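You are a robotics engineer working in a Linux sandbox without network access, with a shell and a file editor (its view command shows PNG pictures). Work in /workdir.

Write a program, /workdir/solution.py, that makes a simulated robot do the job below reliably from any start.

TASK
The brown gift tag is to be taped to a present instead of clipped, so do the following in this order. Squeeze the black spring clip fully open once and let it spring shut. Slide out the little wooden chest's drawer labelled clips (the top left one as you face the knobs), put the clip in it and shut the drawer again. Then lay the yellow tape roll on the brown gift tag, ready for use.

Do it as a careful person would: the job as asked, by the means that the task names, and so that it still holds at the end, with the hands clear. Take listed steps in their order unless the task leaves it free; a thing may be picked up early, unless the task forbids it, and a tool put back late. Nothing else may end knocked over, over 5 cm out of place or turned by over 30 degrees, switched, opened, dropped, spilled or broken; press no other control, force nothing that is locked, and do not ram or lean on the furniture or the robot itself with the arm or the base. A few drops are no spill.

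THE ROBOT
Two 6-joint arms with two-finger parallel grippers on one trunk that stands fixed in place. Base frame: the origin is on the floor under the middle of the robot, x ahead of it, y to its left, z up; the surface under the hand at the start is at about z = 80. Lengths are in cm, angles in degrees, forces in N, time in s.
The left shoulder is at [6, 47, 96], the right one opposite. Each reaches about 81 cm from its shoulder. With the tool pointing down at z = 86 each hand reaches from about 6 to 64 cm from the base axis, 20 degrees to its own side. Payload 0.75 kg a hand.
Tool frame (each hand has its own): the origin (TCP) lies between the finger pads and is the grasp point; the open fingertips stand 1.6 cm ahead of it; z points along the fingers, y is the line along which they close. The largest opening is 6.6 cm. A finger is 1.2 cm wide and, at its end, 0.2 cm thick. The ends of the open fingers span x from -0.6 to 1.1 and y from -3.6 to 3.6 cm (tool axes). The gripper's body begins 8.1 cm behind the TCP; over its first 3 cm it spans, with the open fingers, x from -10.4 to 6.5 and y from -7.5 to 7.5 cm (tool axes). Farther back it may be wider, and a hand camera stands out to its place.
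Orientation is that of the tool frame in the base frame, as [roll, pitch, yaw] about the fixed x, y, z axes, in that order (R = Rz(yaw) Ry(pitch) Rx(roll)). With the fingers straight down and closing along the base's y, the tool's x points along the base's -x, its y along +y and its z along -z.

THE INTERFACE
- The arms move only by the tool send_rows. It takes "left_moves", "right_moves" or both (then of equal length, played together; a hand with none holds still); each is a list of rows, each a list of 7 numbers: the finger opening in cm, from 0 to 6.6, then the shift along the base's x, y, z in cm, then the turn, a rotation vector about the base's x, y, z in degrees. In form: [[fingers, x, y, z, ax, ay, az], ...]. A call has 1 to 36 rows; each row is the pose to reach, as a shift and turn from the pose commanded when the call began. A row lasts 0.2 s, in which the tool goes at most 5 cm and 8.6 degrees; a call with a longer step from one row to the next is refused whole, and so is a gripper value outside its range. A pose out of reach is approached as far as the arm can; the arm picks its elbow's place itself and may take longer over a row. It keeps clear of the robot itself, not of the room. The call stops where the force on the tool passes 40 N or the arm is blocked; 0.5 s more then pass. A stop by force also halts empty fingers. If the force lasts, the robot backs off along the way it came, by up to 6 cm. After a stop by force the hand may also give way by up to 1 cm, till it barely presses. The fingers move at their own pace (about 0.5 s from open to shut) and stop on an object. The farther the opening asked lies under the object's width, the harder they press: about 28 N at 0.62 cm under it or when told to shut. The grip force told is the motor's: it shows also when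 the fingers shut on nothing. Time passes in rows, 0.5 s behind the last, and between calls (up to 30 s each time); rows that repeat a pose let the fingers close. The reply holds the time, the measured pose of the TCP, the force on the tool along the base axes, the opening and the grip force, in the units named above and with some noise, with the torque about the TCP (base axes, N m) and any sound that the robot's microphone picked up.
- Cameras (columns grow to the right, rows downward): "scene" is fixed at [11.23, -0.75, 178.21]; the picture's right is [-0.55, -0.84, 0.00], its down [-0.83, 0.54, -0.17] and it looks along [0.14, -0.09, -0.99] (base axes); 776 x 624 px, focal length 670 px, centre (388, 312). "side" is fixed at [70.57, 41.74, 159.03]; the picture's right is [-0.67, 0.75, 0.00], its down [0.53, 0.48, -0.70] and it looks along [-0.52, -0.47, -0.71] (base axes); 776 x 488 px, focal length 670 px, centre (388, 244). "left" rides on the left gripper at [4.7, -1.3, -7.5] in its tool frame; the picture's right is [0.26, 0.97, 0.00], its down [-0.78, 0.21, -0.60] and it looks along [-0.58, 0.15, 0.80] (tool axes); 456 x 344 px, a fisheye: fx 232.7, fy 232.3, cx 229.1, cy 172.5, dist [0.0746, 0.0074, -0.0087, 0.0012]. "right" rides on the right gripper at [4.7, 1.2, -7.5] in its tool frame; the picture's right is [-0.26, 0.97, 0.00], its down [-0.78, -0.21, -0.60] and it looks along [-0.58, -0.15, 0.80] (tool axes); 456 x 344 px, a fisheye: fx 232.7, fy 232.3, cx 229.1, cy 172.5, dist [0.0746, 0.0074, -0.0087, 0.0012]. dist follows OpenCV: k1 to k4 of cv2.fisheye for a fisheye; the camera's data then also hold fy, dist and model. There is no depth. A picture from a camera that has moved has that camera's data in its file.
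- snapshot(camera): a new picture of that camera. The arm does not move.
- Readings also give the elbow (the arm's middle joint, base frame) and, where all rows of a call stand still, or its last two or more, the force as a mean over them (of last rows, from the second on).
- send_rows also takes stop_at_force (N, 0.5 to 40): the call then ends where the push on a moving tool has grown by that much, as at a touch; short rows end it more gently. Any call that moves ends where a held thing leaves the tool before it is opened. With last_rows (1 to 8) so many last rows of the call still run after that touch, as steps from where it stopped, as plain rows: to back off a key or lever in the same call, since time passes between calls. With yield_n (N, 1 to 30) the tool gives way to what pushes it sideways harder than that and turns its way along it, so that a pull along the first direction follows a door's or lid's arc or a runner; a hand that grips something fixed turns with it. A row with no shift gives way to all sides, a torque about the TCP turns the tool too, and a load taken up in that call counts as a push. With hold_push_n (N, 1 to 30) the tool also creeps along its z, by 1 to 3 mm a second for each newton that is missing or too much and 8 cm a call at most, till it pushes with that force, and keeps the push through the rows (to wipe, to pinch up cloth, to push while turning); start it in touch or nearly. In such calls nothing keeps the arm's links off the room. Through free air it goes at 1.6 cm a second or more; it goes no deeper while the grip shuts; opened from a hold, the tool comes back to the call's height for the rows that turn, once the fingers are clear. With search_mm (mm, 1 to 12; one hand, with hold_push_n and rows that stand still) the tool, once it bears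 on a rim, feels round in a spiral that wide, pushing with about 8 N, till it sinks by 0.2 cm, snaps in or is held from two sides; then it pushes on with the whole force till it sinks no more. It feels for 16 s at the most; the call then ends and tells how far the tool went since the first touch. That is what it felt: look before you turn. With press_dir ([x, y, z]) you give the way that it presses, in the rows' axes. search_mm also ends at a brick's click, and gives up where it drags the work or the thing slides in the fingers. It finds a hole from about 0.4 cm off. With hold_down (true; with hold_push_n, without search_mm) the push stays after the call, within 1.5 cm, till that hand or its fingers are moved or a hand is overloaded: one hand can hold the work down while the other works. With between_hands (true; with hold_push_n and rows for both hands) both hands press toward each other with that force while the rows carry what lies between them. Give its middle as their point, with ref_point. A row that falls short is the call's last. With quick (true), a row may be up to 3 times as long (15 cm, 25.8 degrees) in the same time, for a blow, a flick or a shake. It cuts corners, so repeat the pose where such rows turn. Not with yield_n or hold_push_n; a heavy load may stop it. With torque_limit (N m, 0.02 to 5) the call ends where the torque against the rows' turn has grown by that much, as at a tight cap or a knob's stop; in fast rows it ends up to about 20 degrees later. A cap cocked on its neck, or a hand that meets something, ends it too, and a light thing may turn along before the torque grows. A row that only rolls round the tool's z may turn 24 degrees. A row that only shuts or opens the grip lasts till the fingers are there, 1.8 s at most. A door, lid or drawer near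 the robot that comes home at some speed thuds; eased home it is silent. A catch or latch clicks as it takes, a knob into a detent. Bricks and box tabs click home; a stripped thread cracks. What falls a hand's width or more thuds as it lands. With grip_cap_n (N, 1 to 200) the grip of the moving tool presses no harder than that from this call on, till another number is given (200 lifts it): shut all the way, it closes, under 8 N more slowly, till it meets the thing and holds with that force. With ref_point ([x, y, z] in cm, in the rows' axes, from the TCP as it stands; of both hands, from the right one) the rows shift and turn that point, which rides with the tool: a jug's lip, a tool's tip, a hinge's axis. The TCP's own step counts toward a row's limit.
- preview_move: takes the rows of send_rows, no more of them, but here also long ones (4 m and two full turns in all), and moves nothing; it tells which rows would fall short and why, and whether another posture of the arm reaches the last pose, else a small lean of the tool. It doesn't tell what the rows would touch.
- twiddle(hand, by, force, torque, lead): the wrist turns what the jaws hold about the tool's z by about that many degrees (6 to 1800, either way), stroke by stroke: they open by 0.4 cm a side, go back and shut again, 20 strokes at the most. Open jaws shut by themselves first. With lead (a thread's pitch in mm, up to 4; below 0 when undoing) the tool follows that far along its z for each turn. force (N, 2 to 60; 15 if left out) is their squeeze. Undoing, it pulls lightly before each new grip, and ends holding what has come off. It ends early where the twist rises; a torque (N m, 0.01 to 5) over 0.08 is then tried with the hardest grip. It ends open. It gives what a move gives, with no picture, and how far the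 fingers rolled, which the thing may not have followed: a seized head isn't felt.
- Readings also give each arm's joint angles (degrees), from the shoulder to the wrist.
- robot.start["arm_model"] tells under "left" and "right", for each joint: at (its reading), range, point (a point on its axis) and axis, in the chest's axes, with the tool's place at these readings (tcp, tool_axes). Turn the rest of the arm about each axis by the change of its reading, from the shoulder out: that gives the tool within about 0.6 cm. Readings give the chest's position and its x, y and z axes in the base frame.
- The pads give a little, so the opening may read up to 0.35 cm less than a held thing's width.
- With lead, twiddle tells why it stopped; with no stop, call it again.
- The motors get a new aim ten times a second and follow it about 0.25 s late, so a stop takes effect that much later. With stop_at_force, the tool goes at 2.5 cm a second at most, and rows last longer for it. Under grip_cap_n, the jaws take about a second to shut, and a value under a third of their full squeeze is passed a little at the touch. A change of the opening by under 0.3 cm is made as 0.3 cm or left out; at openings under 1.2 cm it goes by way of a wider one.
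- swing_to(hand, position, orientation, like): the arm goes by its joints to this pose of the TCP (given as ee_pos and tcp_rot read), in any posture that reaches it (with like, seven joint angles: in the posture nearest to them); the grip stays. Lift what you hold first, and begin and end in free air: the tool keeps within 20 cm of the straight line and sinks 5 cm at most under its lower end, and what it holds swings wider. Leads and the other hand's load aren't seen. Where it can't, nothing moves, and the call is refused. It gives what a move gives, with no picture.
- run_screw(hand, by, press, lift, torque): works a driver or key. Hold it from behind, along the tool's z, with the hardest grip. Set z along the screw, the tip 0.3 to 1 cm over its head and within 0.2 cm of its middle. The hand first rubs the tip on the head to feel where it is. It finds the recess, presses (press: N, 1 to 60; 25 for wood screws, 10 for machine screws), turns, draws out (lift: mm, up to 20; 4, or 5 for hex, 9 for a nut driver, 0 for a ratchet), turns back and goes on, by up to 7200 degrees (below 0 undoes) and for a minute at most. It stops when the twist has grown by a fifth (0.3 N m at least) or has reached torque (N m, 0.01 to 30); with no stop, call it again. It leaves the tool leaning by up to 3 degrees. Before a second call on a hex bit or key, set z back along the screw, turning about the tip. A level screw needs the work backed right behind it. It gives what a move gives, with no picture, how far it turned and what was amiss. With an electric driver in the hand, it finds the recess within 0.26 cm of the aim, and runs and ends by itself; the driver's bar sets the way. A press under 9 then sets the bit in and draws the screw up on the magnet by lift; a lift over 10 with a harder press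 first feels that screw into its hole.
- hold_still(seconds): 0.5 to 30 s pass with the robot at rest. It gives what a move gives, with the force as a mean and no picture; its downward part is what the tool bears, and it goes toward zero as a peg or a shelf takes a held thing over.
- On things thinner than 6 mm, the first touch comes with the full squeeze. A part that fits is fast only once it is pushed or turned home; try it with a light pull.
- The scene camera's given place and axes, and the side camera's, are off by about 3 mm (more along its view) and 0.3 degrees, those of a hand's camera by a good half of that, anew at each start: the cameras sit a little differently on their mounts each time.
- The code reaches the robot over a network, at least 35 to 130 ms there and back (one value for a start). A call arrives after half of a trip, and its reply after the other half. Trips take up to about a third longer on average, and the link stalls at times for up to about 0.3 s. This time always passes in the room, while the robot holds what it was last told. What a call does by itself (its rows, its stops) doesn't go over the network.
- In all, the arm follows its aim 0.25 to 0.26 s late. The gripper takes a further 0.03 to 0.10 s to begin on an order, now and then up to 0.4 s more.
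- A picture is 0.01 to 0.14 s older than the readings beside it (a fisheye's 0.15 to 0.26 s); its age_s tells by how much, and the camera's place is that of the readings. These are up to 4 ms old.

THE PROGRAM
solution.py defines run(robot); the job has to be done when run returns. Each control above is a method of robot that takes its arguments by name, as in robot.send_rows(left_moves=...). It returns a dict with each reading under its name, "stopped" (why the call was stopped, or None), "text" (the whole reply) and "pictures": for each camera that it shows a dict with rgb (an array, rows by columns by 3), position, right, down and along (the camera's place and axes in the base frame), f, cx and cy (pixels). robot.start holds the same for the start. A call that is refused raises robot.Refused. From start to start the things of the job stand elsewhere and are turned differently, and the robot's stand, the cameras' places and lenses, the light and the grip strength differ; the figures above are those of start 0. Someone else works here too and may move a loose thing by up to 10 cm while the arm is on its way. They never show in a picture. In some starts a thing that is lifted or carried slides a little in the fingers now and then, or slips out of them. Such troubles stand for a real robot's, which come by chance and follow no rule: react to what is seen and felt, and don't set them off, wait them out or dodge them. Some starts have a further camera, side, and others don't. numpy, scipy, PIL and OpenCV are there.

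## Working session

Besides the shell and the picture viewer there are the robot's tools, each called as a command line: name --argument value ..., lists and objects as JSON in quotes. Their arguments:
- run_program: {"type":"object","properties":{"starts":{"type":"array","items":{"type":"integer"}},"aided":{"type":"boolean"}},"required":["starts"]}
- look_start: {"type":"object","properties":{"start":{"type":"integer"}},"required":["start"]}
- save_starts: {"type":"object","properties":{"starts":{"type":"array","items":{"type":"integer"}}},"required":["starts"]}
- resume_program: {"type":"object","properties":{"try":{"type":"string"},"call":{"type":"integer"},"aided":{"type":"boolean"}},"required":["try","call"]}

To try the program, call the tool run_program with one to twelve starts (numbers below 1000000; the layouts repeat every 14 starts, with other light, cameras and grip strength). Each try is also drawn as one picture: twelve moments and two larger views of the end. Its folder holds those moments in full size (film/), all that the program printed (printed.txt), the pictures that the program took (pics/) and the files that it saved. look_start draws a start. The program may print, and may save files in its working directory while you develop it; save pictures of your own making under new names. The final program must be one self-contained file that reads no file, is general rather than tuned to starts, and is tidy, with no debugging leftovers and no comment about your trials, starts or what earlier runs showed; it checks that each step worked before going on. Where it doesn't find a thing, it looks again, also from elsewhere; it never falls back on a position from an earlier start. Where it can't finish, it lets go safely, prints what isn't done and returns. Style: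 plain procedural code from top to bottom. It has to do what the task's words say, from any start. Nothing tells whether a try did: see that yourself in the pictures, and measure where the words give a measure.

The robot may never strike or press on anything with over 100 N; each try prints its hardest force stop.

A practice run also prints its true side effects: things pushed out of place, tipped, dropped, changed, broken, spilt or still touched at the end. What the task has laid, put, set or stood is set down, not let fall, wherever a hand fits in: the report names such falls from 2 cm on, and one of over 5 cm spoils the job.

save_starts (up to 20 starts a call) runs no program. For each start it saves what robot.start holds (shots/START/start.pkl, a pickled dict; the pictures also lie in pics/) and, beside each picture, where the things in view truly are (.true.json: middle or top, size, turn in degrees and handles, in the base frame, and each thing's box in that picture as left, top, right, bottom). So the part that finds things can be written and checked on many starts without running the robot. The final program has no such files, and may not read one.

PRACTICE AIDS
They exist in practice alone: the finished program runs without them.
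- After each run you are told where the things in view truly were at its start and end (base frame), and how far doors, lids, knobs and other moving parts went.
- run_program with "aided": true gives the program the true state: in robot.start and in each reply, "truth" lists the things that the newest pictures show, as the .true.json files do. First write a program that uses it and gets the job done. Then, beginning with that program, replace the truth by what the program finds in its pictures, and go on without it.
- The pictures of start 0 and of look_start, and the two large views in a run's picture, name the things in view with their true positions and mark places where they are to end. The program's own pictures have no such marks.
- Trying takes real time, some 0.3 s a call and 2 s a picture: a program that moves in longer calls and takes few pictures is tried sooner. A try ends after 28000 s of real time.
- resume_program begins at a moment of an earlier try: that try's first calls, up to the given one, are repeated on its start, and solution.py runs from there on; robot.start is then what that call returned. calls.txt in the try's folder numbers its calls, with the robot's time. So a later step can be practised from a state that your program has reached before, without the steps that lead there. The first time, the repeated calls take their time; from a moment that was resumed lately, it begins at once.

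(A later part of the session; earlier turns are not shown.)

```bash
cd /workdir; cat src/45_take.py src/50_job.py; cat dev/wrap.py dev/build.sh
```

```text
# ---------------------------------------------------------------- taking and setting down

def ground(thing, pose):
    return apply(pose, thing["shape"]["points"])[:, 2].min()


def on_its_side(clip):
    return abs(clip[2, 1]) > 0.7


def clip_grasp(hand, world, along, yaws):
    """A grasp across the clip from above, this far along it, turned from it by one of the yaws."""
    clip = world["clip"]
    point = apply(clip, CLIP_HINGE + [along, 0, 0.12 * along])
    height = ground(CLIP, clip) + (1.3 if on_its_side(clip) else 0.25)
    options = grid(yaws, range(-10, 41, 10))
    poses = [grasp(leaning(heading(clip[:3, 0]) + yaw, tilt), point, height) for yaw, tilt in options]
    costs = [abs(tilt - 10) + 10 * pose[0, 0] for (_, tilt), pose in zip(options, poses)]
    return choose(hand, world, poses, costs, tape=True)


def tape_grasp(hand, world):
    tape = world["tape"]
    options = grid(range(-180, 180, 15), range(0, 41, 5))
    poses = [grasp(leaning(yaw, tilt), tape[:3, 3], tape[2, 3] + 0.3) for yaw, tilt in options]
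    costs = [abs(tilt - 15) + abs(yaw + 35 * hand["side"]) / 5 for yaw, tilt in options]
    return choose(hand, world, poses, costs)


def close_in(hand, world, thing, plan):
    """Bring the open fingers round a thing on the table, looking again as they come nearer."""
    name = thing["name"]
    for _ in range(4):
        goal = plan()
        expect(goal is not None, f"the {hand['name']} hand cannot get at the {name}")
        for back in (9, 3):
            travel(hand, world, backed(goal, back))
            before = world[name]
            expect(spot(look(hand), world, thing, before[:3, 3], [12, 12]), f"the {name} is not where it was")
            shift, turn = np.split(gap(before, world[name]), 2)
            turn = turn if thing is CLIP else np.zeros(3)
            if norm(shift) > 2 or norm(turn) > 15:
                break
            arm = goal[:3, 3] - before[:3, 3]
            goal = moved(goal, shift + rot(turn * [0, 0, 1]) @ arm - arm, turn * [0, 0, 1])
        else:
            go(hand, backed(goal, 1), pace=1)
            move(hand, goal, 0.5)
            return
    raise Setback(f"the {name} does not lie still")


def lift(hand, world, thing, width, force):
    """Grip the thing between the fingers and raise it a little."""
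    set_grip(hand, 0, force)
    expect(abs(hand["opening"] - width) < 0.5, f"the {hand['name']} hand missed the {thing['name']}")
    hand["load"] = {"name": thing["name"], "width": width, "points": thing["shape"]["points"][::8],
                    "pose": inv(hand["pose"]) @ world[thing["name"]], "taken": hand["pose"]}
    move(hand, moved(hand["pose"], [0, 0, 3.5]), 1)


def lower(hand, world, goal):
    """Lower what the hand holds until it rests, let go, and rise straight up."""
    go(hand, moved(goal, [0, 0, 1]), pace=1)
    move(hand, goal, 0.4, stop_at_force=8)
    load, hand["load"] = hand["load"], None
    world[load["name"]] = hand["pose"] @ load["pose"]
    set_grip(hand, min(WIDE, hand["opening"] + (0.7 if goal[2, 3] > TABLE + 6 else 1.5)))
    move(hand, moved(hand["pose"], [0, 0, 8]), 1.2)
    set_grip(hand, WIDE)


def free_hands(world):
    """Let go safely: put back what is held, and draw the fingers out of whatever is round them."""
    for hand in world["hands"][::-1]:
        if hand["load"]:
            travel(hand, world, moved(hand["load"]["taken"], [0, 0, 3]))
            lower(hand, world, hand["load"]["taken"])
        elif hand["grip"] < WIDE or hand["pose"][2, 3] < TABLE + 4:
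            set_grip(hand, min(WIDE, max(hand["grip"], hand["opening"] + 0.7)))
            move(hand, backed(hand["pose"], 7), 1.2)
            set_grip(hand, WIDE)


# ---------------------------------------------------------------- the job

def look_round(world):
    left, right = world["hands"]
    for hand, other in ((right, left), (left, right)):
        park(other, world)
        survey(hand, world)
    seek(world, CLIP, TAPE)


def pinch(hand, world):
    """Squeeze the levers between these fingers as far as they go, and release them."""
    set_grip(hand, 2.6)
    set_grip(hand, 0)
    world["squeezed"] = 0.35 < hand["opening"] < 0.92
    set_grip(hand, 4.5)
    expect(world["squeezed"], "the clip did not open fully")


def squeeze_clip(world):
    """The left hand holds the clip by its sides, near the mouth, and the right pinches the levers."""
    left, right = world["hands"]
    if world["squeezed"]:
        return
    close_in(left, world, CLIP, lambda: clip_grasp(left, world, 2.0, (0, 180)) if on_its_side(world["clip"])
             else clip_grasp(left, world, -1.3, (0,)))
    if on_its_side(world["clip"]):
        pinch(left, world)
        return free_hands(world)
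    if world["clip"][2, 2] < 0:
        world["clip"] = world["clip"] @ inv(CLIP_ON_BACK)
    lift(left, world, CLIP, CLIP_WIDTH, 12)

    places = [frame([world["chest"][0, 3] - 19, y, TABLE + 6], rot([-45, 0, 0])) for y in (6, 10, 2, 14)]
    clip = max(places, key=lambda place: min(8, norm((place - world["tape"])[:2, 3] - [0, 2])))
    travel(left, world, clip @ inv(left["load"]["pose"]))
    clip = left["pose"] @ left["load"]["pose"]
    for back in (8, 2.5, 0):
        travel(right, world, backed(clip @ PINCH, back), 0.15)
        view = hide(look(right), fingers(FINGER_SOLIDS, left["opening"]), left["pose"], 8)
        starts = [clip @ frame([x, 0, z], rot([0, turn, 0]))
                  for x, z, turn in grid(*[[0, -0.7, 0.7]] * 2, [0, -15, 15])]
        score, clip = best_fit(view, channel(view, CLIP), CLIP["shape"], starts,
                               [0.6, 0.4, 0.6, 1.5, 10, 1.5], 0.4, clip[:3, :3])
        expect(score > 0.5, "the right hand does not see the clip")
        set_grip(right, 4.5) if right["grip"] > 4.5 else None
    go(right, clip @ PINCH, 0.25, 0.5)
    pinch(right, world)
    move(right, backed(right["pose"], 8), 1.2)
    set_grip(right, WIDE)
    park(right, world)
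    free_hands(world)


def knob_grasp(hand, world):
    poses = [drawer_pose(world) @ frame(axes=leaning(yaw, tilt)) @ frame([-0.2, 0, -0.7])
             for yaw, tilt in ((0, 45), (0, 55), (-10, 55), (-20, 55))]
    ways = [[moved(pose, world["chest"][:3, 0] * (world["out"] - out)) for out in (-0.5, 10.5)] for pose in poses]
    for pose, way in zip(poses, ways):
        if all(posture(hand, end) is not None for end in way):
            return pose
    raise Setback("the drawer's knob is out of reach")


def slide_drawer(world, out):
    """Take the clips drawer by its knob, slide it till it stands this far out, and look whether it does."""
    left = world["hands"][0]
    for back in (9, 3):
        travel(left, world, backed(knob_grasp(left, world), back))
        see_drawer(left, world)
    set_grip(left, 3.8)
    go(left, backed(knob_grasp(left, world), 1), pace=1)
    move(left, knob_grasp(left, world), 0.5)
    set_grip(left, 0, 20)
    expect(0.8 < left["opening"] < 2, "the left hand missed the knob")
    held, way = left["pose"], world["chest"][:3, 0] * (world["out"] - out)
    for share, pace in ((0.5, 1), (0.85, 0.8), (1, 0.25)):
        move(left, moved(held, share * way), pace)
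    world["out"] = max(0, world["out"] + (held - left["pose"])[:3, 3] @ world["chest"][:3, 0])
    set_grip(left, 3.8)
    move(left, backed(left["pose"], 6), 1.2)
    set_grip(left, WIDE)
    see_drawer(left, world)


def open_drawer(world):
    slide_drawer(world, DRAWER_OUT)
    expect(world["out"] > DRAWER_OUT - 0.8, "the drawer did not come out far enough")


def place_in_drawer(hand, world):
    """The pose that sets the held clip on the drawer's floor with the most room round the fingers."""
    middle = apply(drawer_pose(world), [2.4 + world["out"] / 2, 0, DRAWER_FLOOR])
    points = laden_points(hand, hand["opening"] + 0.7)
    shifts = grid(steps(2, 0.4), steps(2, 0.4), [0]) @ world["chest"][:3, :3].T
    load, found = apply(hand["load"]["pose"], hand["load"]["points"]), []
    taken = np.degrees(np.arccos(-hand["load"]["taken"][2, 2]))
    for yaw, tilt in grid(range(-90, 31, 15), range(0, 31, 5)):
        pose = grasp(leaning(yaw, tilt), middle, middle[2] + 0.2)
        pose[2, 3] += max(0, middle[2] - apply(pose, load)[:, 2].min())
        if posture(hand, pose) is not None:
            placed = apply(pose, points)
            rooms = clearance(world, placed[placed[:, 2] < middle[2] + 9] + shifts[:, None])
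            found.append((rooms.max() - 0.015 * abs(tilt - taken), moved(pose, shifts[np.argmax(rooms)])))
    for room, pose in sorted(found, key=lambda option: -option[0]):
        if room > -0.3 and all(posture(hand, moved(pose, [0, 0, up])) is not None for up in (-1, 10)):
            return pose
    raise Setback("the hand does not fit into the drawer")


def stow_clip(world):
    left = world["hands"][0]
    close_in(left, world, CLIP, lambda: clip_grasp(left, world, -0.2, (0, 180)))
    lift(left, world, CLIP, 1.3 if on_its_side(world["clip"]) else CLIP_WIDTH, 15)
    goal = place_in_drawer(left, world)
    travel(left, world, moved(goal, [0, 0, 9]), 0.2)
    go(left, moved(goal, [0, 0, 4]), pace=1.2)
    lower(left, world, goal)
    expect(clip_in_drawer(left, world), "the clip is not to be seen in the drawer")


def shut_drawer(world):
    slide_drawer(world, -0.25)
    expect(world["out"] < 0.2, "the drawer is not shut")


def tape_place(hand, world, point):
    """The pose that sets the held tape, level, on a point."""
    load = hand["load"]
    yaws = np.arange(-180, 180, 10)
    axes = [rot([0, 0, yaw]) @ load["taken"][:3, :3] for yaw in yaws]
    poses = [frame(point - turned @ load["pose"][:3, 3], turned) for turned in axes]
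    goal = choose(hand, world, poses, [abs(heading(pose[:3, 1] * [1, 1, 0]) - 90 + 20 * hand["side"]) / 5
                                       for pose in poses])
    expect(goal is not None, f"the {hand['name']} hand cannot set the tape down there")
    return goal


def lay_tape(world):
    left, right = world["hands"]
    seek(world, TAPE, TAG)
    if tape_grasp(left, world) is None:
        close_in(right, world, TAPE, lambda: tape_grasp(right, world))
        lift(right, world, TAPE, 2 * TAPE_RADIUS, 12)
        goal = tape_place(right, world, np.array([world["chest"][0, 3] - 18, 2, TABLE]))
        travel(right, world, moved(goal, [0, 0, 3]))
        lower(right, world, goal)
        park(right, world)
    close_in(left, world, TAPE, lambda: tape_grasp(left, world))
    lift(left, world, TAPE, 2 * TAPE_RADIUS, 12)

    goal = tape_place(left, world, world["tag"][:3, 3])
    for _ in range(3):
        travel(left, world, moved(goal, [0, 0, 7]) )
        view, before = look(left), world["tag"]
        tape = facing(view, left["pose"] @ left["load"]["pose"])
        score, tape = align(view, channel(view, TAPE), TAPE["shape"], tape, [0.6, 0.3, 0.6, 1, 10, 0.1], 0.8,
                            left["pose"][:3, :3])
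        if score > 0.6:
            left["load"]["pose"] = inv(left["pose"]) @ tape
        view = hide(view, [TAPE_SOLID], left["pose"] @ left["load"]["pose"])
        expect(spot(view, world, TAG, before[:3, 3], [12, 12]), "the tag is not where it was")
        goal = tape_place(left, world, world["tag"][:3, 3])
        if norm((world["tag"] - before)[:2, 3]) < 2:
            break
    travel(left, world, moved(goal, [0, 0, 3]))
    lower(left, world, goal)

    view = look(left)
    expect(spot(view, world, TAPE, world["tape"][:3, 3], [5, 5]), "the tape is not to be seen")
    expect(spot(hide(view, [TAPE_SOLID], world["tape"]), world, TAG, world["tag"][:3, 3], [5, 5])
           and norm((world["tape"] - world["tag"])[:2, 3]) < 1, "the tape does not lie on the tag")


def run(robot):
    world = {"hands": [new_hand(robot, "left"), new_hand(robot, "right")],
             "sightings": [], "out": 0.0, "squeezed": False}
    jobs = [(look_round, "finding the things"), (squeeze_clip, "squeezing the clip"),
            (open_drawer, "opening the drawer"), (stow_clip, "putting the clip into the drawer"),
            (shut_drawer, "shutting the drawer"), (lay_tape, "laying the tape on the tag")]
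    setbacks = 0
    while jobs and setbacks < 5:
        try:
            if setbacks:
                free_hands(world)
                if jobs[0][0] in (squeeze_clip, stow_clip):
                    seek(world, CLIP)
            jobs[0][0](world)
            jobs, setbacks = jobs[1:], 0
        except (Setback, robot.Refused) as trouble:
            print(f"While {jobs[0][1]}: {trouble}.")
            setbacks += 1
    try:
        free_hands(world)
        for hand in world["hands"]:
            park(hand, world)
    except (Setback, robot.Refused) as trouble:
        print(f"While clearing the hands: {trouble}.")
    print("Not done: " + ", ".join(name for _, name in jobs) + "." if jobs else "The job is done.")


# ---- dev harness: records every call
import pickle as _pk, time as _tm, traceback as _tb
np.set_printoptions(precision=2,suppress=True,linewidth=200)
_TR=[]; _FITS=[]; _S={}
def _where(): return [x.name for x in _tb.extract_stack()[:-2] if x.filename.endswith('solution.py') and x.name not in('run','g','w','<module>','<lambda>','<genexpr>','<listcomp>')]
def _tr(*a): _TR.append('%3d '%(len(_S['L'].log)-1)+' '.join(str(x) for x in a))
class _Log:
    def __init__(s, robot):
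        s._r=robot; s.start=robot.start; s.Refused=robot.Refused; s.log=[('start',{},s._strip(robot.start))]; s.truth={}
    def _strip(s,r):
        r=dict(r); t=r.pop('text',None); r['text']=t if r.get('stopped') or (t and ('sound' in t.lower() or 'heard' in t.lower())) else None
        r['pictures']={c:{k:v for k,v in p.items() if k!='rgb'} for c,p in r.get('pictures',{}).items()}
        return r
    def __getattr__(s,n):
        f=getattr(s._r,n)
        def g(**k):
            r=f(**k); q=s._strip(r); q['where']=_where()
            s.log.append((n,k,q))
            for t in r.get('truth') or []: s.truth[t['name']]=t
            if r.get('stopped'): _tr('STOPPED',q['where'],r['stopped'])
            return r
        return g
def _hook(name,after):
    f=globals()[name]
    def w(*a,**k):
        r=f(*a,**k); after(r,*a,**k); return r
    globals()[name]=w
def _fit(r,view,image,body,*a,**k):
    wh=_where()
    if 'best_fit' in wh: return
    n=[n for n,b in dict(clip=CLIP['shape'],tape=TAPE['shape'],tag=TAG['shape'],labels=LABELS['shape'],own=OWN_LABEL,other=OTHER_LABELS).items() if b is body]
    n=n[0] if n else 'fingers'
    _FITS.append((len(_S['L'].log)-1,n,r[0],r[1],view['pose'],np.packbits(view['hidden']),wh))
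    _tr('fit',wh[0],n,'%.2f'%r[0],None if r[1] is None else gap(np.eye(4),r[1]))
def _mv(r,hand,target,*a,**k):
    wh=_where(); n=hand['name']
    if 'go' not in wh: _tr('move',wh[-1],n,'to',target[:3,3],'miss',gap(target,hand['pose']),'F',_S['L'].log[-1][2][n+'_contact_force'])
def _go(r,hand,target,*a,**k):
    L=_S['L'].log; c=0
    while L[-1-c][2].get('where',[''])[-3:]==['go','move','send'] and len(L)-1-c>_S.get('lastgo',0): c+=1
    _S['lastgo']=len(L)-1
    _tr('go',_where()[-1],hand['name'],'to',target[:3,3],'calls',c,'miss',gap(target,hand['pose']))
_hook('align',_fit); _hook('best_fit',_fit); _hook('move',_mv); _hook('go',_go)
_hook('set_grip',lambda r,hand,o,f=200:_tr('grip',_where()[-1],hand['name'],o,f,'->',hand['opening'],_S['L'].log[-1][2][hand['name']+'_grasp_force'],[(t['name'],t['now']) for t in _S['L'].truth.values() if t['name'] in('spring clip jaw','clips drawer')]))
_hook('see_drawer',lambda r,hand,world:_tr('drawer out %.2f'%world['out'],world['chest'][:3,3]))
_hook('survey',lambda r,hand,world:_tr('chest',gap(np.eye(4),world['chest']),hand['bias']))
_hook('place_in_drawer',lambda r,hand,world:_tr('in drawer',r[:3,3],r[:3,2],'room',clearance(world,apply(r,laden_points(hand,hand['opening']+.7)))))
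_print=print
def print(*a): _print(*a); _tr('PRINT',*a)
_run=run
def run(robot):
    L=_S['L']=_Log(robot); t=_tm.process_time()
    try: _run(L)
    finally:
        _pk.dump(L.log,open('log.pkl','wb')); _pk.dump(_FITS,open('fits.pkl','wb')); open('trace.txt','w').write('\n'.join(_TR)+'\n')
        _print('cpu %.0f s, %d calls'%(_tm.process_time()-t,len(L.log)))
cd /workdir; cat src/*.py dev/wrap.py > solution.py; python -m py_compile solution.py && wc -l solution.py
```

```bash
cd /workdir; ls runs; cut -c1-170 runs/008_start1/trace.txt | sed 's/  */ /g'; cat dev/lag.py; cat dev/base.py; cat dev/fits.py
```

```text
002_start1
003_start1
004_start1
005_start1
006_start1
007_start0
007_start2
007_start3
007_start5
007_start6
007_start7
008_start1
 1 go travel left to [ 28. 42. 108.] calls 1 miss [ 0.01 0.16 0.32 -0.4 -0.1 -0. ]
 2 go travel right to [ 29. -4. 103.] calls 1 miss [-0.14 -0.08 -0.43 -0.82 -0.23 -0.06]
 3 fit look_round fingers 0.96 [-0.09 -0.18 0.05 0.11 0.01 -0.19]
 4 fit look_round labels 1.00 [48.97 8.34 92.65 -0.62 -3.09 3.48]
 5 go travel right to [ 36.13 -12.12 97.2 ] calls 1 miss [ 0.07 -0.04 -0.43 -0.43 0.39 0.07]
 6 fit look_round labels 1.00 [47.99 7.63 91.19 0.16 -0.5 2.61]
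 7 go travel right to [ 34.97 -17.83 97.2 ] calls 1 miss [-0.11 0.07 0.05 0.11 0.67 -0.19]
 8 fit look_round labels 1.00 [48.5 6.83 90.97 -0.38 -0.18 0.78]
 9 go travel right to [33.73 -9.85 95.2 ] calls 1 miss [-0.01 0.14 0.24 0.14 -1.21 0.25]
 10 fit look_round labels 1.00 [48.45 6.98 91.27 0.08 -0.1 0.81]
 10 chest [48.43 7. 91.2 0. 0. 0.97] [-0. -0.18 -0.52 3.93 1.19 -0.11]
 11 go travel right to [ 28. -42. 108.] calls 1 miss [-0.27 0.29 0.15 0.4 0.39 0.15]
 12 go travel left to [ 29. 4. 103.] calls 1 miss [-0.46 -0.02 -0.83 0.76 -0.42 -0.24]
 13 fit look_round fingers 0.93 [-0.05 0.03 0.43 0.04 0.01 -0.01]
 14 fit look_round labels 1.00 [49.79 5.2 91.65 4.65 -0.66 -3.57]
 15 go travel left to [36.47 4.12 97.2 ] calls 1 miss [-0.09 0.14 -0.16 0.24 0.17 -0.06]
 16 fit look_round labels 1.00 [49.4 5.98 91.21 0.43 0.4 -0.14]
 17 go travel left to [35.62 9.02 97.2 ] calls 1 miss [ 0.16 -0.13 -0.51 0.22 0.6 0.31]
 18 fit look_round labels 1.00 [49.4 5.88 91.13 0.18 0.08 -0.5 ]
 19 go travel left to [34.63 0.97 95.2 ] calls 1 miss [-0.08 0.19 0.44 0.05 -0.95 0.05]
 20 fit look_round labels 1.00 [49.71 5.82 91.22 0.08 0.3 -0.52]
 20 chest [49.71 5.83 91.2 0. 0. -0.48] [-0.26 -0.22 0.3 -0.31 0.01 5.64]
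 21 go travel left to [ 28. 42. 108.] calls 1 miss [-0.04 -0.56 0.5 -0.73 -0.48 0.43]
 21 go travel right to [ 28. -42. 108.] calls 0 miss [-0.26 -0.25 0.12 0.37 0.46 -1.34]
 22 fit look_round clip 1.00 [28.81 19.93 79.91 -0.07 0.21 -0.07]
 22 fit look_round tape 0.97 [ 28.08 0.17 79.86 1.16 -0.97 101.84]
 24 go travel left to [26.08 19.93 90.8 ] calls 2 miss [-0.11 0.03 0.05 0.07 0.19 -0.03]
 25 fit squeeze_clip clip 1.00 [29.18 21.21 79.83 1.48 -0.3 0.38]
 27 go travel left to [27.5 21.2 84.82] calls 2 miss [ 0.02 -0.05 -0.09 -0.17 -0.05 -0.06]
 28 fit squeeze_clip clip 1.00 [29.05 21.17 79.96 -0.84 -0.03 -0.68]
 29 go close_in left to [27.71 21.18 82.97] calls 1 miss [ 0.06 -0.06 0.09 -0.16 0.07 -0.01]
 30 move close_in left to [27.89 21.18 81.98] miss [ 0.01 0.06 -0.04 0.09 -0.25 0.43] F [1.1, -1.5, 6.7]
 31 grip lift left 0 12 -> 3.17 9.5 [('spring clip jaw', -0.0), ('clips drawer', 0.0)]
 32 move lift left to [27.83 21.27 85.35] miss [-0.22 0.23 -0.35 0.68 0.61 -0.07] F [-0.7, 2.2, -11.8]
 33 go travel left to [29.49 11.38 87.29] calls 1 miss [ 0.03 -0.28 0.04 -0.1 0.01 0.76]
 36 go travel right to [35.53 4.38 92.97] calls 3 miss [-0.05 0. 0. -0.35 -0.02 0.54]
 37 fit squeeze_clip clip 0.95 [ 30.66 9.75 85.82 -44.93 0.93 1.51]
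 38 grip squeeze_clip right 4.5 200 -> 4.49 0.1 [('spring clip jaw', -0.0), ('clips drawer', 0.0)]
 39 go travel right to [34.06 8.01 88.77] calls 1 miss [-0. -0.06 0.12 0.01 -0.13 -0.23]
 40 fit squeeze_clip clip 0.85 [ 30.58 9.95 85.61 -45.45 0.67 1.94]
 41 go travel right to [33.26 9.89 86.83] calls 1 miss [-0.03 -0.07 -0.12 0.07 -0.11 -0.08]
 42 fit squeeze_clip clip 0.85 [ 30.63 9.93 85.64 -44.88 0.08 1.6 ]
 42 go squeeze_clip right to [33.3 9.85 86.88] calls 0 miss [-0.07 -0.03 -0.18 -0.51 0.54 0.01]
 43 grip pinch right 2.6 200 -> 2.61 0.1 [('spring clip jaw', -0.0), ('clips drawer', 0.0)]
 44 grip pinch right 0 200 -> 0.76 33.3 [('spring clip jaw', 28.0), ('clips drawer', 0.0)]
 45 grip pinch right 4.5 200 -> 4.46 0.1 [('spring clip jaw', -0.0), ('clips drawer', 0.0)]
 46 move squeeze_clip right to [35.63 4.79 92.35] miss [ 0.1 -0.04 -1.19 -0.66 0.62 0.44] F [14.4, 17.1, -4.2]
 47 grip squeeze_clip right 6.6 200 -> 6.57 0.0 [('spring clip jaw', -0.0), ('clips drawer', 0.0)]
 48 go travel right to [ 28. -42. 108.] calls 1 miss [ 0.29 0.27 2.42 1.61 -0.8 1.81]
 49 go travel left to [27.83 21.27 84.85] calls 1 miss [ 0.09 0.15 -0.24 0.49 -0.17 0.31]
 51 go lower left to [27.83 21.27 82.85] calls 2 miss [ 0.03 0.08 -0.04 -0.07 0.2 0.29]
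 52 STOPPED ['squeeze_clip', 'free_hands', 'lower', 'move', 'send'] stopped in row 4 (left hand): the force on the tool changed by as much as was asked; the commanded pos
 52 move lower left to [27.83 21.27 81.85] miss [ 0.07 -0.14 0.25 0.07 -0.31 -0.08] F [2.7, -4.3, -2.0]
 53 grip lower left 4.640000000000001 200 -> 4.65 0.0 [('spring clip jaw', -0.0), ('clips drawer', 0.0)]
 54 move lower left to [27.83 21.27 90.12] miss [-0.11 -0.18 0.16 -0.51 0.42 -0.04] F [-1.4, 0.8, -10.3]
 55 grip lower left 6.6 200 -> 6.6 0.0 [('spring clip jaw', -0.0), ('clips drawer', 0.0)]
 59 go travel left to [42.99 5.89 98.2 ] calls 4 miss [-0.04 -0.1 -0.11 -0.02 0.15 -0.17]
 60 fit open_drawer other 0.99 [49.71 5.96 91.24 0.14 0.04 -0.39]
 60 fit open_drawer own 1.00 [49.68 5.96 91.25 0.16 0.02 -0.39]
 60 drawer out 0.03 [49.71 5.96 91.25]
 62 go travel left to [47.2 5.98 94.01] calls 2 miss [-0.1 -0. 0.11 0.02 -0.14 0.38]
 63 fit open_drawer other 0.86 [49.62 5.98 91.18 0.14 -0.53 -0.42]
 63 fit open_drawer own 1.00 [49.71 5.98 91.22 0.16 -0.63 -0.4 ]
 63 drawer out -0.09 [49.62 5.98 91.22]
 64 grip slide_drawer left 3.8 200 -> 3.8 0.0 [('spring clip jaw', -0.0), ('clips drawer', 0.0)]
 65 go slide_drawer left to [48.65 5.99 92.56] calls 1 miss [-0. -0.05 -0.12 0.22 -0.26 -0.31]
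 66 move slide_drawer left to [49.36 5.98 91.85] miss [-0.1 -0.03 -0.07 -0.11 0.39 0.07] F [-12.2, 15.7, 1.6]
 67 grip slide_drawer left 0 20 -> 1.52 19.2 [('spring clip jaw', -0.0), ('clips drawer', -0.0)]
 68 move slide_drawer left to [44.25 6. 91.77] miss [ 0.25 -0.03 -0. 0.1 -0.74 0.09] F [10.6, -15.2, -0.1]
 69 move slide_drawer left to [40.72 6.03 91.77] miss [-0.14 -0.09 -0. 0.11 -0.04 -0.39] F [10.2, -15.5, -1.1]
 70 move slide_drawer left to [39.21 6.04 91.77] miss [-0.09 -0.1 -0.01 0.24 -0.07 -0.16] F [9.0, -17.3, -2.2]
 71 grip slide_drawer left 3.8 200 -> 3.8 0.0 [('spring clip jaw', -0.0), ('clips drawer', 10.17)]
 72 move slide_drawer left to [34.86 6.18 95.92] miss [ 0.08 -0.23 -0.24 -0. 0.07 -0.08] F [6.7, -14.7, -3.4]
 73 grip slide_drawer left 6.6 200 -> 6.6 0.1 [('spring clip jaw', -0.0), ('clips drawer', 10.17)]
 74 fit open_drawer other 0.76 [49.61 5.86 91.25 0.14 0.09 -0.31]
 74 fit open_drawer own 1.00 [39.53 5.91 91.21 0.13 0.06 -0.3 ]
 74 drawer out 10.08 [49.61 5.86 91.2 ]
 77 go travel left to [27.5 21.06 91.08] calls 3 miss [-0.12 -0.12 -0.08 -0.33 0.05 0.4 ]
 78 fit stow_clip clip 1.00 [29.1 21.13 79.85 -0.21 -0.06 -0.74]
 79 go travel left to [28.51 21.14 84.81] calls 1 miss [ 0.07 0.15 0.12 0.44 -0. -0.04]
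 80 fit stow_clip clip 1.00 [29. 21.13 79.93 -0.37 -0.03 -0.79]
 81 go close_in left to [28.76 21.14 82.92] calls 1 miss [ 0.09 0.04 -0.02 0.15 0.14 -0.16]
 82 move close_in left to [28.94 21.14 81.94] miss [ 0. 0.05 -0.04 -0.11 -0.33 0.4 ] F [2.3, -2.7, 7.0]
 83 grip lift left 0 15 -> 3.17 12.9 [('spring clip jaw', -0.0), ('clips drawer', 10.17)]
 84 move lift left to [28.99 21.29 85.34] miss [-0.4 0.19 -0.41 0.58 0.63 0.31] F [-1.0, 2.1, -11.0]
 84 in drawer [46.59 5.88 91.18] [ 0.26 0. -0.97] room 0.34791723943828695
 85 go travel left to [ 28.59 21.48 102. ] calls 1 miss [ 0.46 -0.63 -0.19 -0.05 -0.05 -0.36]
 86 go travel left to [ 46.59 5.88 102. ] calls 1 miss [ 0.18 -0.21 -0.25 -0.1 0.1 -0.21]
 91 go travel left to [ 46.59 5.88 100.18] calls 5 miss [-0. 0.21 -0.08 0.19 0.07 0.03]
 96 go stow_clip left to [46.59 5.88 95.18] calls 5 miss [-0.01 0.28 0.23 0.48 -0.07 -0.14]
101 go lower left to [46.59 5.88 92.18] calls 5 miss [ 0.29 -0.06 0.28 -0.23 -0.29 -0.25]
102 STOPPED ['stow_clip', 'lower', 'move', 'send'] stopped in row 2 (left hand): the force on the tool changed by as much as was asked; the commanded pose now lies on the
102 move lower left to [46.59 5.88 91.18] miss [ 0.38 -0.13 1.16 -0.36 -0.58 -0.38] F [12.4, -14.2, 3.6]
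103 grip lower left 3.87 200 -> 3.86 0.0 [('spring clip jaw', -0.0), ('clips drawer', 10.17)]
104 move lower left to [ 46.95 5.83 100.27] miss [ 0.03 0.18 0. 0.36 -0.24 0.29] F [-21.1, 26.3, -10.3]
105 grip lower left 6.6 200 -> 6.57 0.1 [('spring clip jaw', -0.0), ('clips drawer', 10.17)]
107 go travel left to [ 46.87 5.94 101.95] calls 2 miss [ 0.16 0.07 0.13 0.02 -0.31 -0.02]
108 fit stow_clip clip 0.55 [ 46.88 5.85 90. -178.46 -0.61 -22.31]
110 go travel left to [32.81 6. 98.2 ] calls 2 miss [-0.05 0.07 0.06 0.01 0.2 0.18]
111 fit shut_drawer other 0.81 [49.6 5.84 91.3 0.12 0.22 -0.32]
111 fit shut_drawer own 1.00 [39.52 5.89 91.23 0.17 0.2 -0.34]
111 drawer out 10.08 [49.6 5.83 91.19]
114 go travel left to [37.04 5.94 93.95] calls 3 miss [ 0.01 -0.04 -0.08 -0.04 0.23 -0.01]
115 fit shut_drawer other 0.68 [49.71 5.83 91.19 0.12 -0.24 -0.42]
115 fit shut_drawer own 1.00 [39.59 5.94 91.2 0.1 -0.28 -0.38]
115 drawer out 10.12 [49.71 5.87 91.25]
116 grip slide_drawer left 3.8 200 -> 3.76 0.0 [('spring clip jaw', -0.0), ('clips drawer', 10.17)]
117 go slide_drawer left to [38.53 5.97 92.59] calls 1 miss [ 0.04 0.01 0.13 -0.4 -0.31 0.09]
118 move slide_drawer left to [39.24 5.96 91.89] miss [ 0.03 0.09 -0.04 0.37 -0.01 -0.3 ] F [-7.5, 13.8, 1.2]
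119 grip slide_drawer left 0 20 -> 1.49 19.3 [('spring clip jaw', -0.0), ('clips drawer', 10.16)]
120 move slide_drawer left to [44.56 5.91 91.85] miss [-0.26 0.06 0.01 0.01 0.42 0.05] F [-10.5, 14.2, 2.1]
121 move slide_drawer left to [48.19 5.88 91.85] miss [0.19 0.09 0.01 0.1 0.42 0.13] F [-12.7, 16.2, 3.1]
122 move slide_drawer left to [49.74 5.87 91.85] miss [-0.03 0.1 -0.08 -0.18 -0.04 0.32] F [-19.1, 24.0, 3.1]
123 grip slide_drawer left 3.8 200 -> 3.86 0.3 [('spring clip jaw', -0.0), ('clips drawer', -0.0)]
124 move slide_drawer left to [45.41 5.8 95.79] miss [ 0.02 -0.21 -0.92 0.75 0.67 -0.05] F [12.0, -16.7, -3.7]
125 grip slide_drawer left 6.6 200 -> 6.6 0.0 [('spring clip jaw', -0.0), ('clips drawer', -0.0)]
126 fit shut_drawer other 1.00 [49.7 5.99 91.16 0.11 -0.34 -0.44]
126 fit shut_drawer own 1.00 [49.74 5.99 91.2 0.1 -0.45 -0.41]
126 drawer out -0.04 [49.7 5.99 91.2 ]
127 go travel left to [ 28. 42. 108.] calls 1 miss [ 0.54 -0.08 2.15 -1.02 -0.46 1.54]
127 go travel right to [ 28. -42. 108.] calls 0 miss [ 0.29 0.27 2.42 1.61 -0.8 1.81]
128 fit lay_tape tape 0.97 [ 28.08 0.19 79.83 1.18 -1.01 101.42]
128 fit lay_tape tag 1.00 [28.76 19.61 79.95 -0.2 -0.02 89.02]
131 go travel left to [26.08 1.34 90.65] calls 3 miss [ 0.12 -0.1 -0.14 -0.23 -0.15 -0.01]
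132 fit lay_tape tape 0.96 [ 28.66 1.09 80. -0.66 -1.52 -12.45]
135 go travel left to [28.01 1.46 85.03] calls 3 miss [-0.09 -0.2 0. -0.25 0.5 0.35]
136 fit lay_tape tape 0.95 [ 28.64 1.12 79.99 -0.15 -1.65 -17.89]
138 go close_in left to [28.44 1.24 83.09] calls 2 miss [-0.08 0.02 -0.09 -0.01 0.34 -0.29]
139 move close_in left to [28.67 1.11 82.12] miss [-0. 0.19 0.06 0.41 -0.21 -0.01] F [-6.7, 15.2, 3.3]
140 grip lift left 0 12 -> 4.59 10.1 [('spring clip jaw', -0.0), ('clips drawer', -0.0)]
141 move lift left to [28.83 1.17 85.72] miss [-0.24 0.3 -1.13 1.41 0.95 0.18] F [-1.1, 1.7, -8.7]
144 go travel left to [28.94 19.7 89.17] calls 3 miss [-0.1 0.14 -0.17 0.17 0.15 0.41]
145 fit lay_tape tape 0.88 [28.8 19.89 86.67 -0.24 -2.66 -9.45]
145 fit lay_tape tag 1.00 [29. 20.92 80. -0.5 0.04 88.84]
146 go travel left to [29.04 20.87 85.34] calls 1 miss [ 0.03 -0.01 0.04 -0.01 -0.18 -0.32]
147 go lower left to [29.04 20.87 83.34] calls 1 miss [ 0.08 0.01 -0.03 0.15 -0.03 0.19]
148 move lower left to [29.04 20.87 82.34] miss [ 0. -0. 0.07 -0.33 -0.13 0.08] F [1.0, -3.4, 6.4]
149 grip lower left 6.09 200 -> 6.11 0.0 [('spring clip jaw', -0.0), ('clips drawer', -0.0)]
150 move lower left to [29. 20.91 90.33] miss [-0.21 0.15 -0.44 0.86 0.56 -0.4 ] F [-1.5, 1.3, -9.4]
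151 grip lower left 6.6 200 -> 6.6 0.0 [('spring clip jaw', -0.0), ('clips drawer', -0.0)]
152 fit lay_tape tape 0.86 [ 28.85 20.99 80.14 -0.22 -2.28 -11.19]
152 fit lay_tape tag 1.00 [28.98 20.93 79.96 -0.45 0.33 88.75]
153 go travel left to [ 28. 42. 108.] calls 1 miss [ 0.54 -0.46 0.54 -0.34 -0.62 0.53]
153 go travel right to [ 28. -42. 108.] calls 0 miss [ 0.29 0.27 2.42 1.61 -0.8 1.81]
153 PRINT The job is done.
exec(open('/workdir/dev/base.py').read())
r=Fake('runs/'+sys.argv[1]); a,b=map(int,sys.argv[2:4]); name='left'; h=new_hand(r,name)
for i in range(1,b+1):
    n,k,rep=r.log[i]
    if n!='send_rows' or name+'_moves' not in k: continue
    q=h['joints']; P=h['read']; st=np.array(k[name+'_moves'][-1][1:]); read(h,rep)
    if i>=a: print(i,len(k[name+'_moves']),'cmd',solve(h,moved(P,st[:3],st[3:]),h['joints'])[0]-q,'got',h['joints']-q,'F',rep[name+'_contact_force'])
import glob,pickle,sys,os,time
for f in sorted(glob.glob('/workdir/src/*.py')): exec(compile(open(f).read(),f,'exec'))
from scipy.optimize import least_squares
np.set_printoptions(precision=2,suppress=True,linewidth=170)
class Fake:
    def __init__(s,run):
        s.run=run; s.log=pickle.load(open(run+'/log.pkl','rb')); s.start=s.reply(0); s.k=0
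    def file(s,k,c):
        if k==0: return f'{s.run}/pics/000_{c}.png'
        fs=[f for f in sorted(glob.glob(f'{s.run}/pics/*_{c}.png'),key=lambda f:int(os.path.basename(f).split('_')[0])) if '/000_' not in f]
        ks=s.shots(c); return fs[len(fs)-len(ks)+ks.index(k)]
    def reply(s,k):
        r=dict(s.log[k][2]); r['pictures']={c:dict(p,rgb=cv2.imread(s.file(k,c))[:,:,::-1].copy()) for c,p in r.get('pictures',{}).items() if os.path.exists(s.file(k,c))}
        return r
    def snapshot(s,camera): return s.reply(s.k)
    def last(s,k):
        while 'left_ee_pos' not in s.log[k][2]: k-=1
        return s.log[k][2]
    def shots(s,cam): return [k for k,l in enumerate(s.log) if l[0]=='snapshot' and l[1]['camera']==cam]
    def truth(s,k=0): return {t['name']:t for t in s.log[k][2]['truth']}
def draw(view,items,zoom=2,gamma=1):
    im=cv2.resize((255*(view['rgb'][:,:,::-1]/255.)**gamma).astype(np.uint8),None,fx=zoom,fy=zoom,interpolation=cv2.INTER_CUBIC)
    c=cv2.findContours(cv2.resize(view['hidden'].astype(np.uint8),None,fx=zoom,fy=zoom),cv2.RETR_LIST,cv2.CHAIN_APPROX_NONE)[0]
    cv2.drawContours(im,c,-1,(255,0,0),1)
    for faces,pose in items:
        try: p=outline(view,faces,pose)[0]
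        except Exception as e: continue
        for u in (project(view,apply(pose,p))+.5)*zoom-.5: cv2.circle(im,tuple(np.int32(np.round(u))),1 if zoom>1 else 0,(0,0,255),-1)
    return im
def mont(ims,n,out='/workdir/dev/v.png'):
    h=max(i.shape[0] for i in ims); w=max(i.shape[1] for i in ims)
    ims=[np.pad(i,((0,h-i.shape[0]),(0,w-i.shape[1]),(0,0))) for i in ims]
    while len(ims)%n: ims.append(ims[0]*0)
    cv2.imwrite(out,np.vstack([np.hstack(ims[i:i+n]) for i in range(0,len(ims),n)]))
def scatter(pts,xr,yr,w=250,h=230):
    im=np.full((h,w,3),255,np.uint8); f=lambda x,y:(int((x-xr[0])/(xr[1]-xr[0])*w),int(h-(y-yr[0])/(yr[1]-yr[0])*h))
    for y in range(int(np.ceil(yr[0])),int(yr[1])+1): cv2.line(im,f(xr[0],y),f(xr[1],y),(0,0,0) if y==0 else (210,210,210))
    for x in range(int(np.ceil(xr[0])),int(xr[1])+1): cv2.line(im,f(x,yr[0]),f(x,yr[1]),(0,0,0) if x==0 else (210,210,210))
    C=[(0,0,255),(0,160,0),(255,0,0),(200,200,0),(255,0,255),(0,0,0)]
    for x,y,c in pts: cv2.circle(im,f(x,y),2,C[c%6],-1)
    return np.pad(im,((2,2),(2,2),(0,0)))
exec(open('/workdir/dev/base.py').read())
# fits.py ncol zoom gamma run:call,call ...
B=dict(clip=CLIP['shape'],tape=TAPE['shape'],tag=TAG['shape'],labels=LABELS['shape'],own=OWN_LABEL,other=OTHER_LABELS); ims=[]
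for a in sys.argv[4:]:
    run,ks=a.split(':'); r=Fake('runs/'+run); F=pickle.load(open(r.run+'/fits.pkl','rb'))
    for k in map(int,ks.split(',')):
        v=list(r.reply(k)['pictures'].values())[0]; fs=[f for f in F if f[0]==k and f[1] in B]; sh=v['rgb'].shape[:2]
        v['pose']=fs[-1][4] if fs else camera_pose(v); v['hidden']=np.unpackbits(fs[-1][5])[:sh[0]*sh[1]].reshape(sh) if fs else np.zeros(sh,np.uint8)
        z=float(sys.argv[2])*456/sh[1]
        im=draw(v,[(B[f[1]],f[3]) for f in fs if f[3] is not None],z,float(sys.argv[3])); cv2.putText(im,f'{run}:{k} '+' '.join('%s %.2f'%f[1:3] for f in fs),(5,im.shape[0]-8),0,.5,(0,255,0),1); ims.append(im)
mont(ims,int(sys.argv[1]))
```

```bash
cd /workdir; sh dev/build.sh
```

```text
1029 solution.py
```

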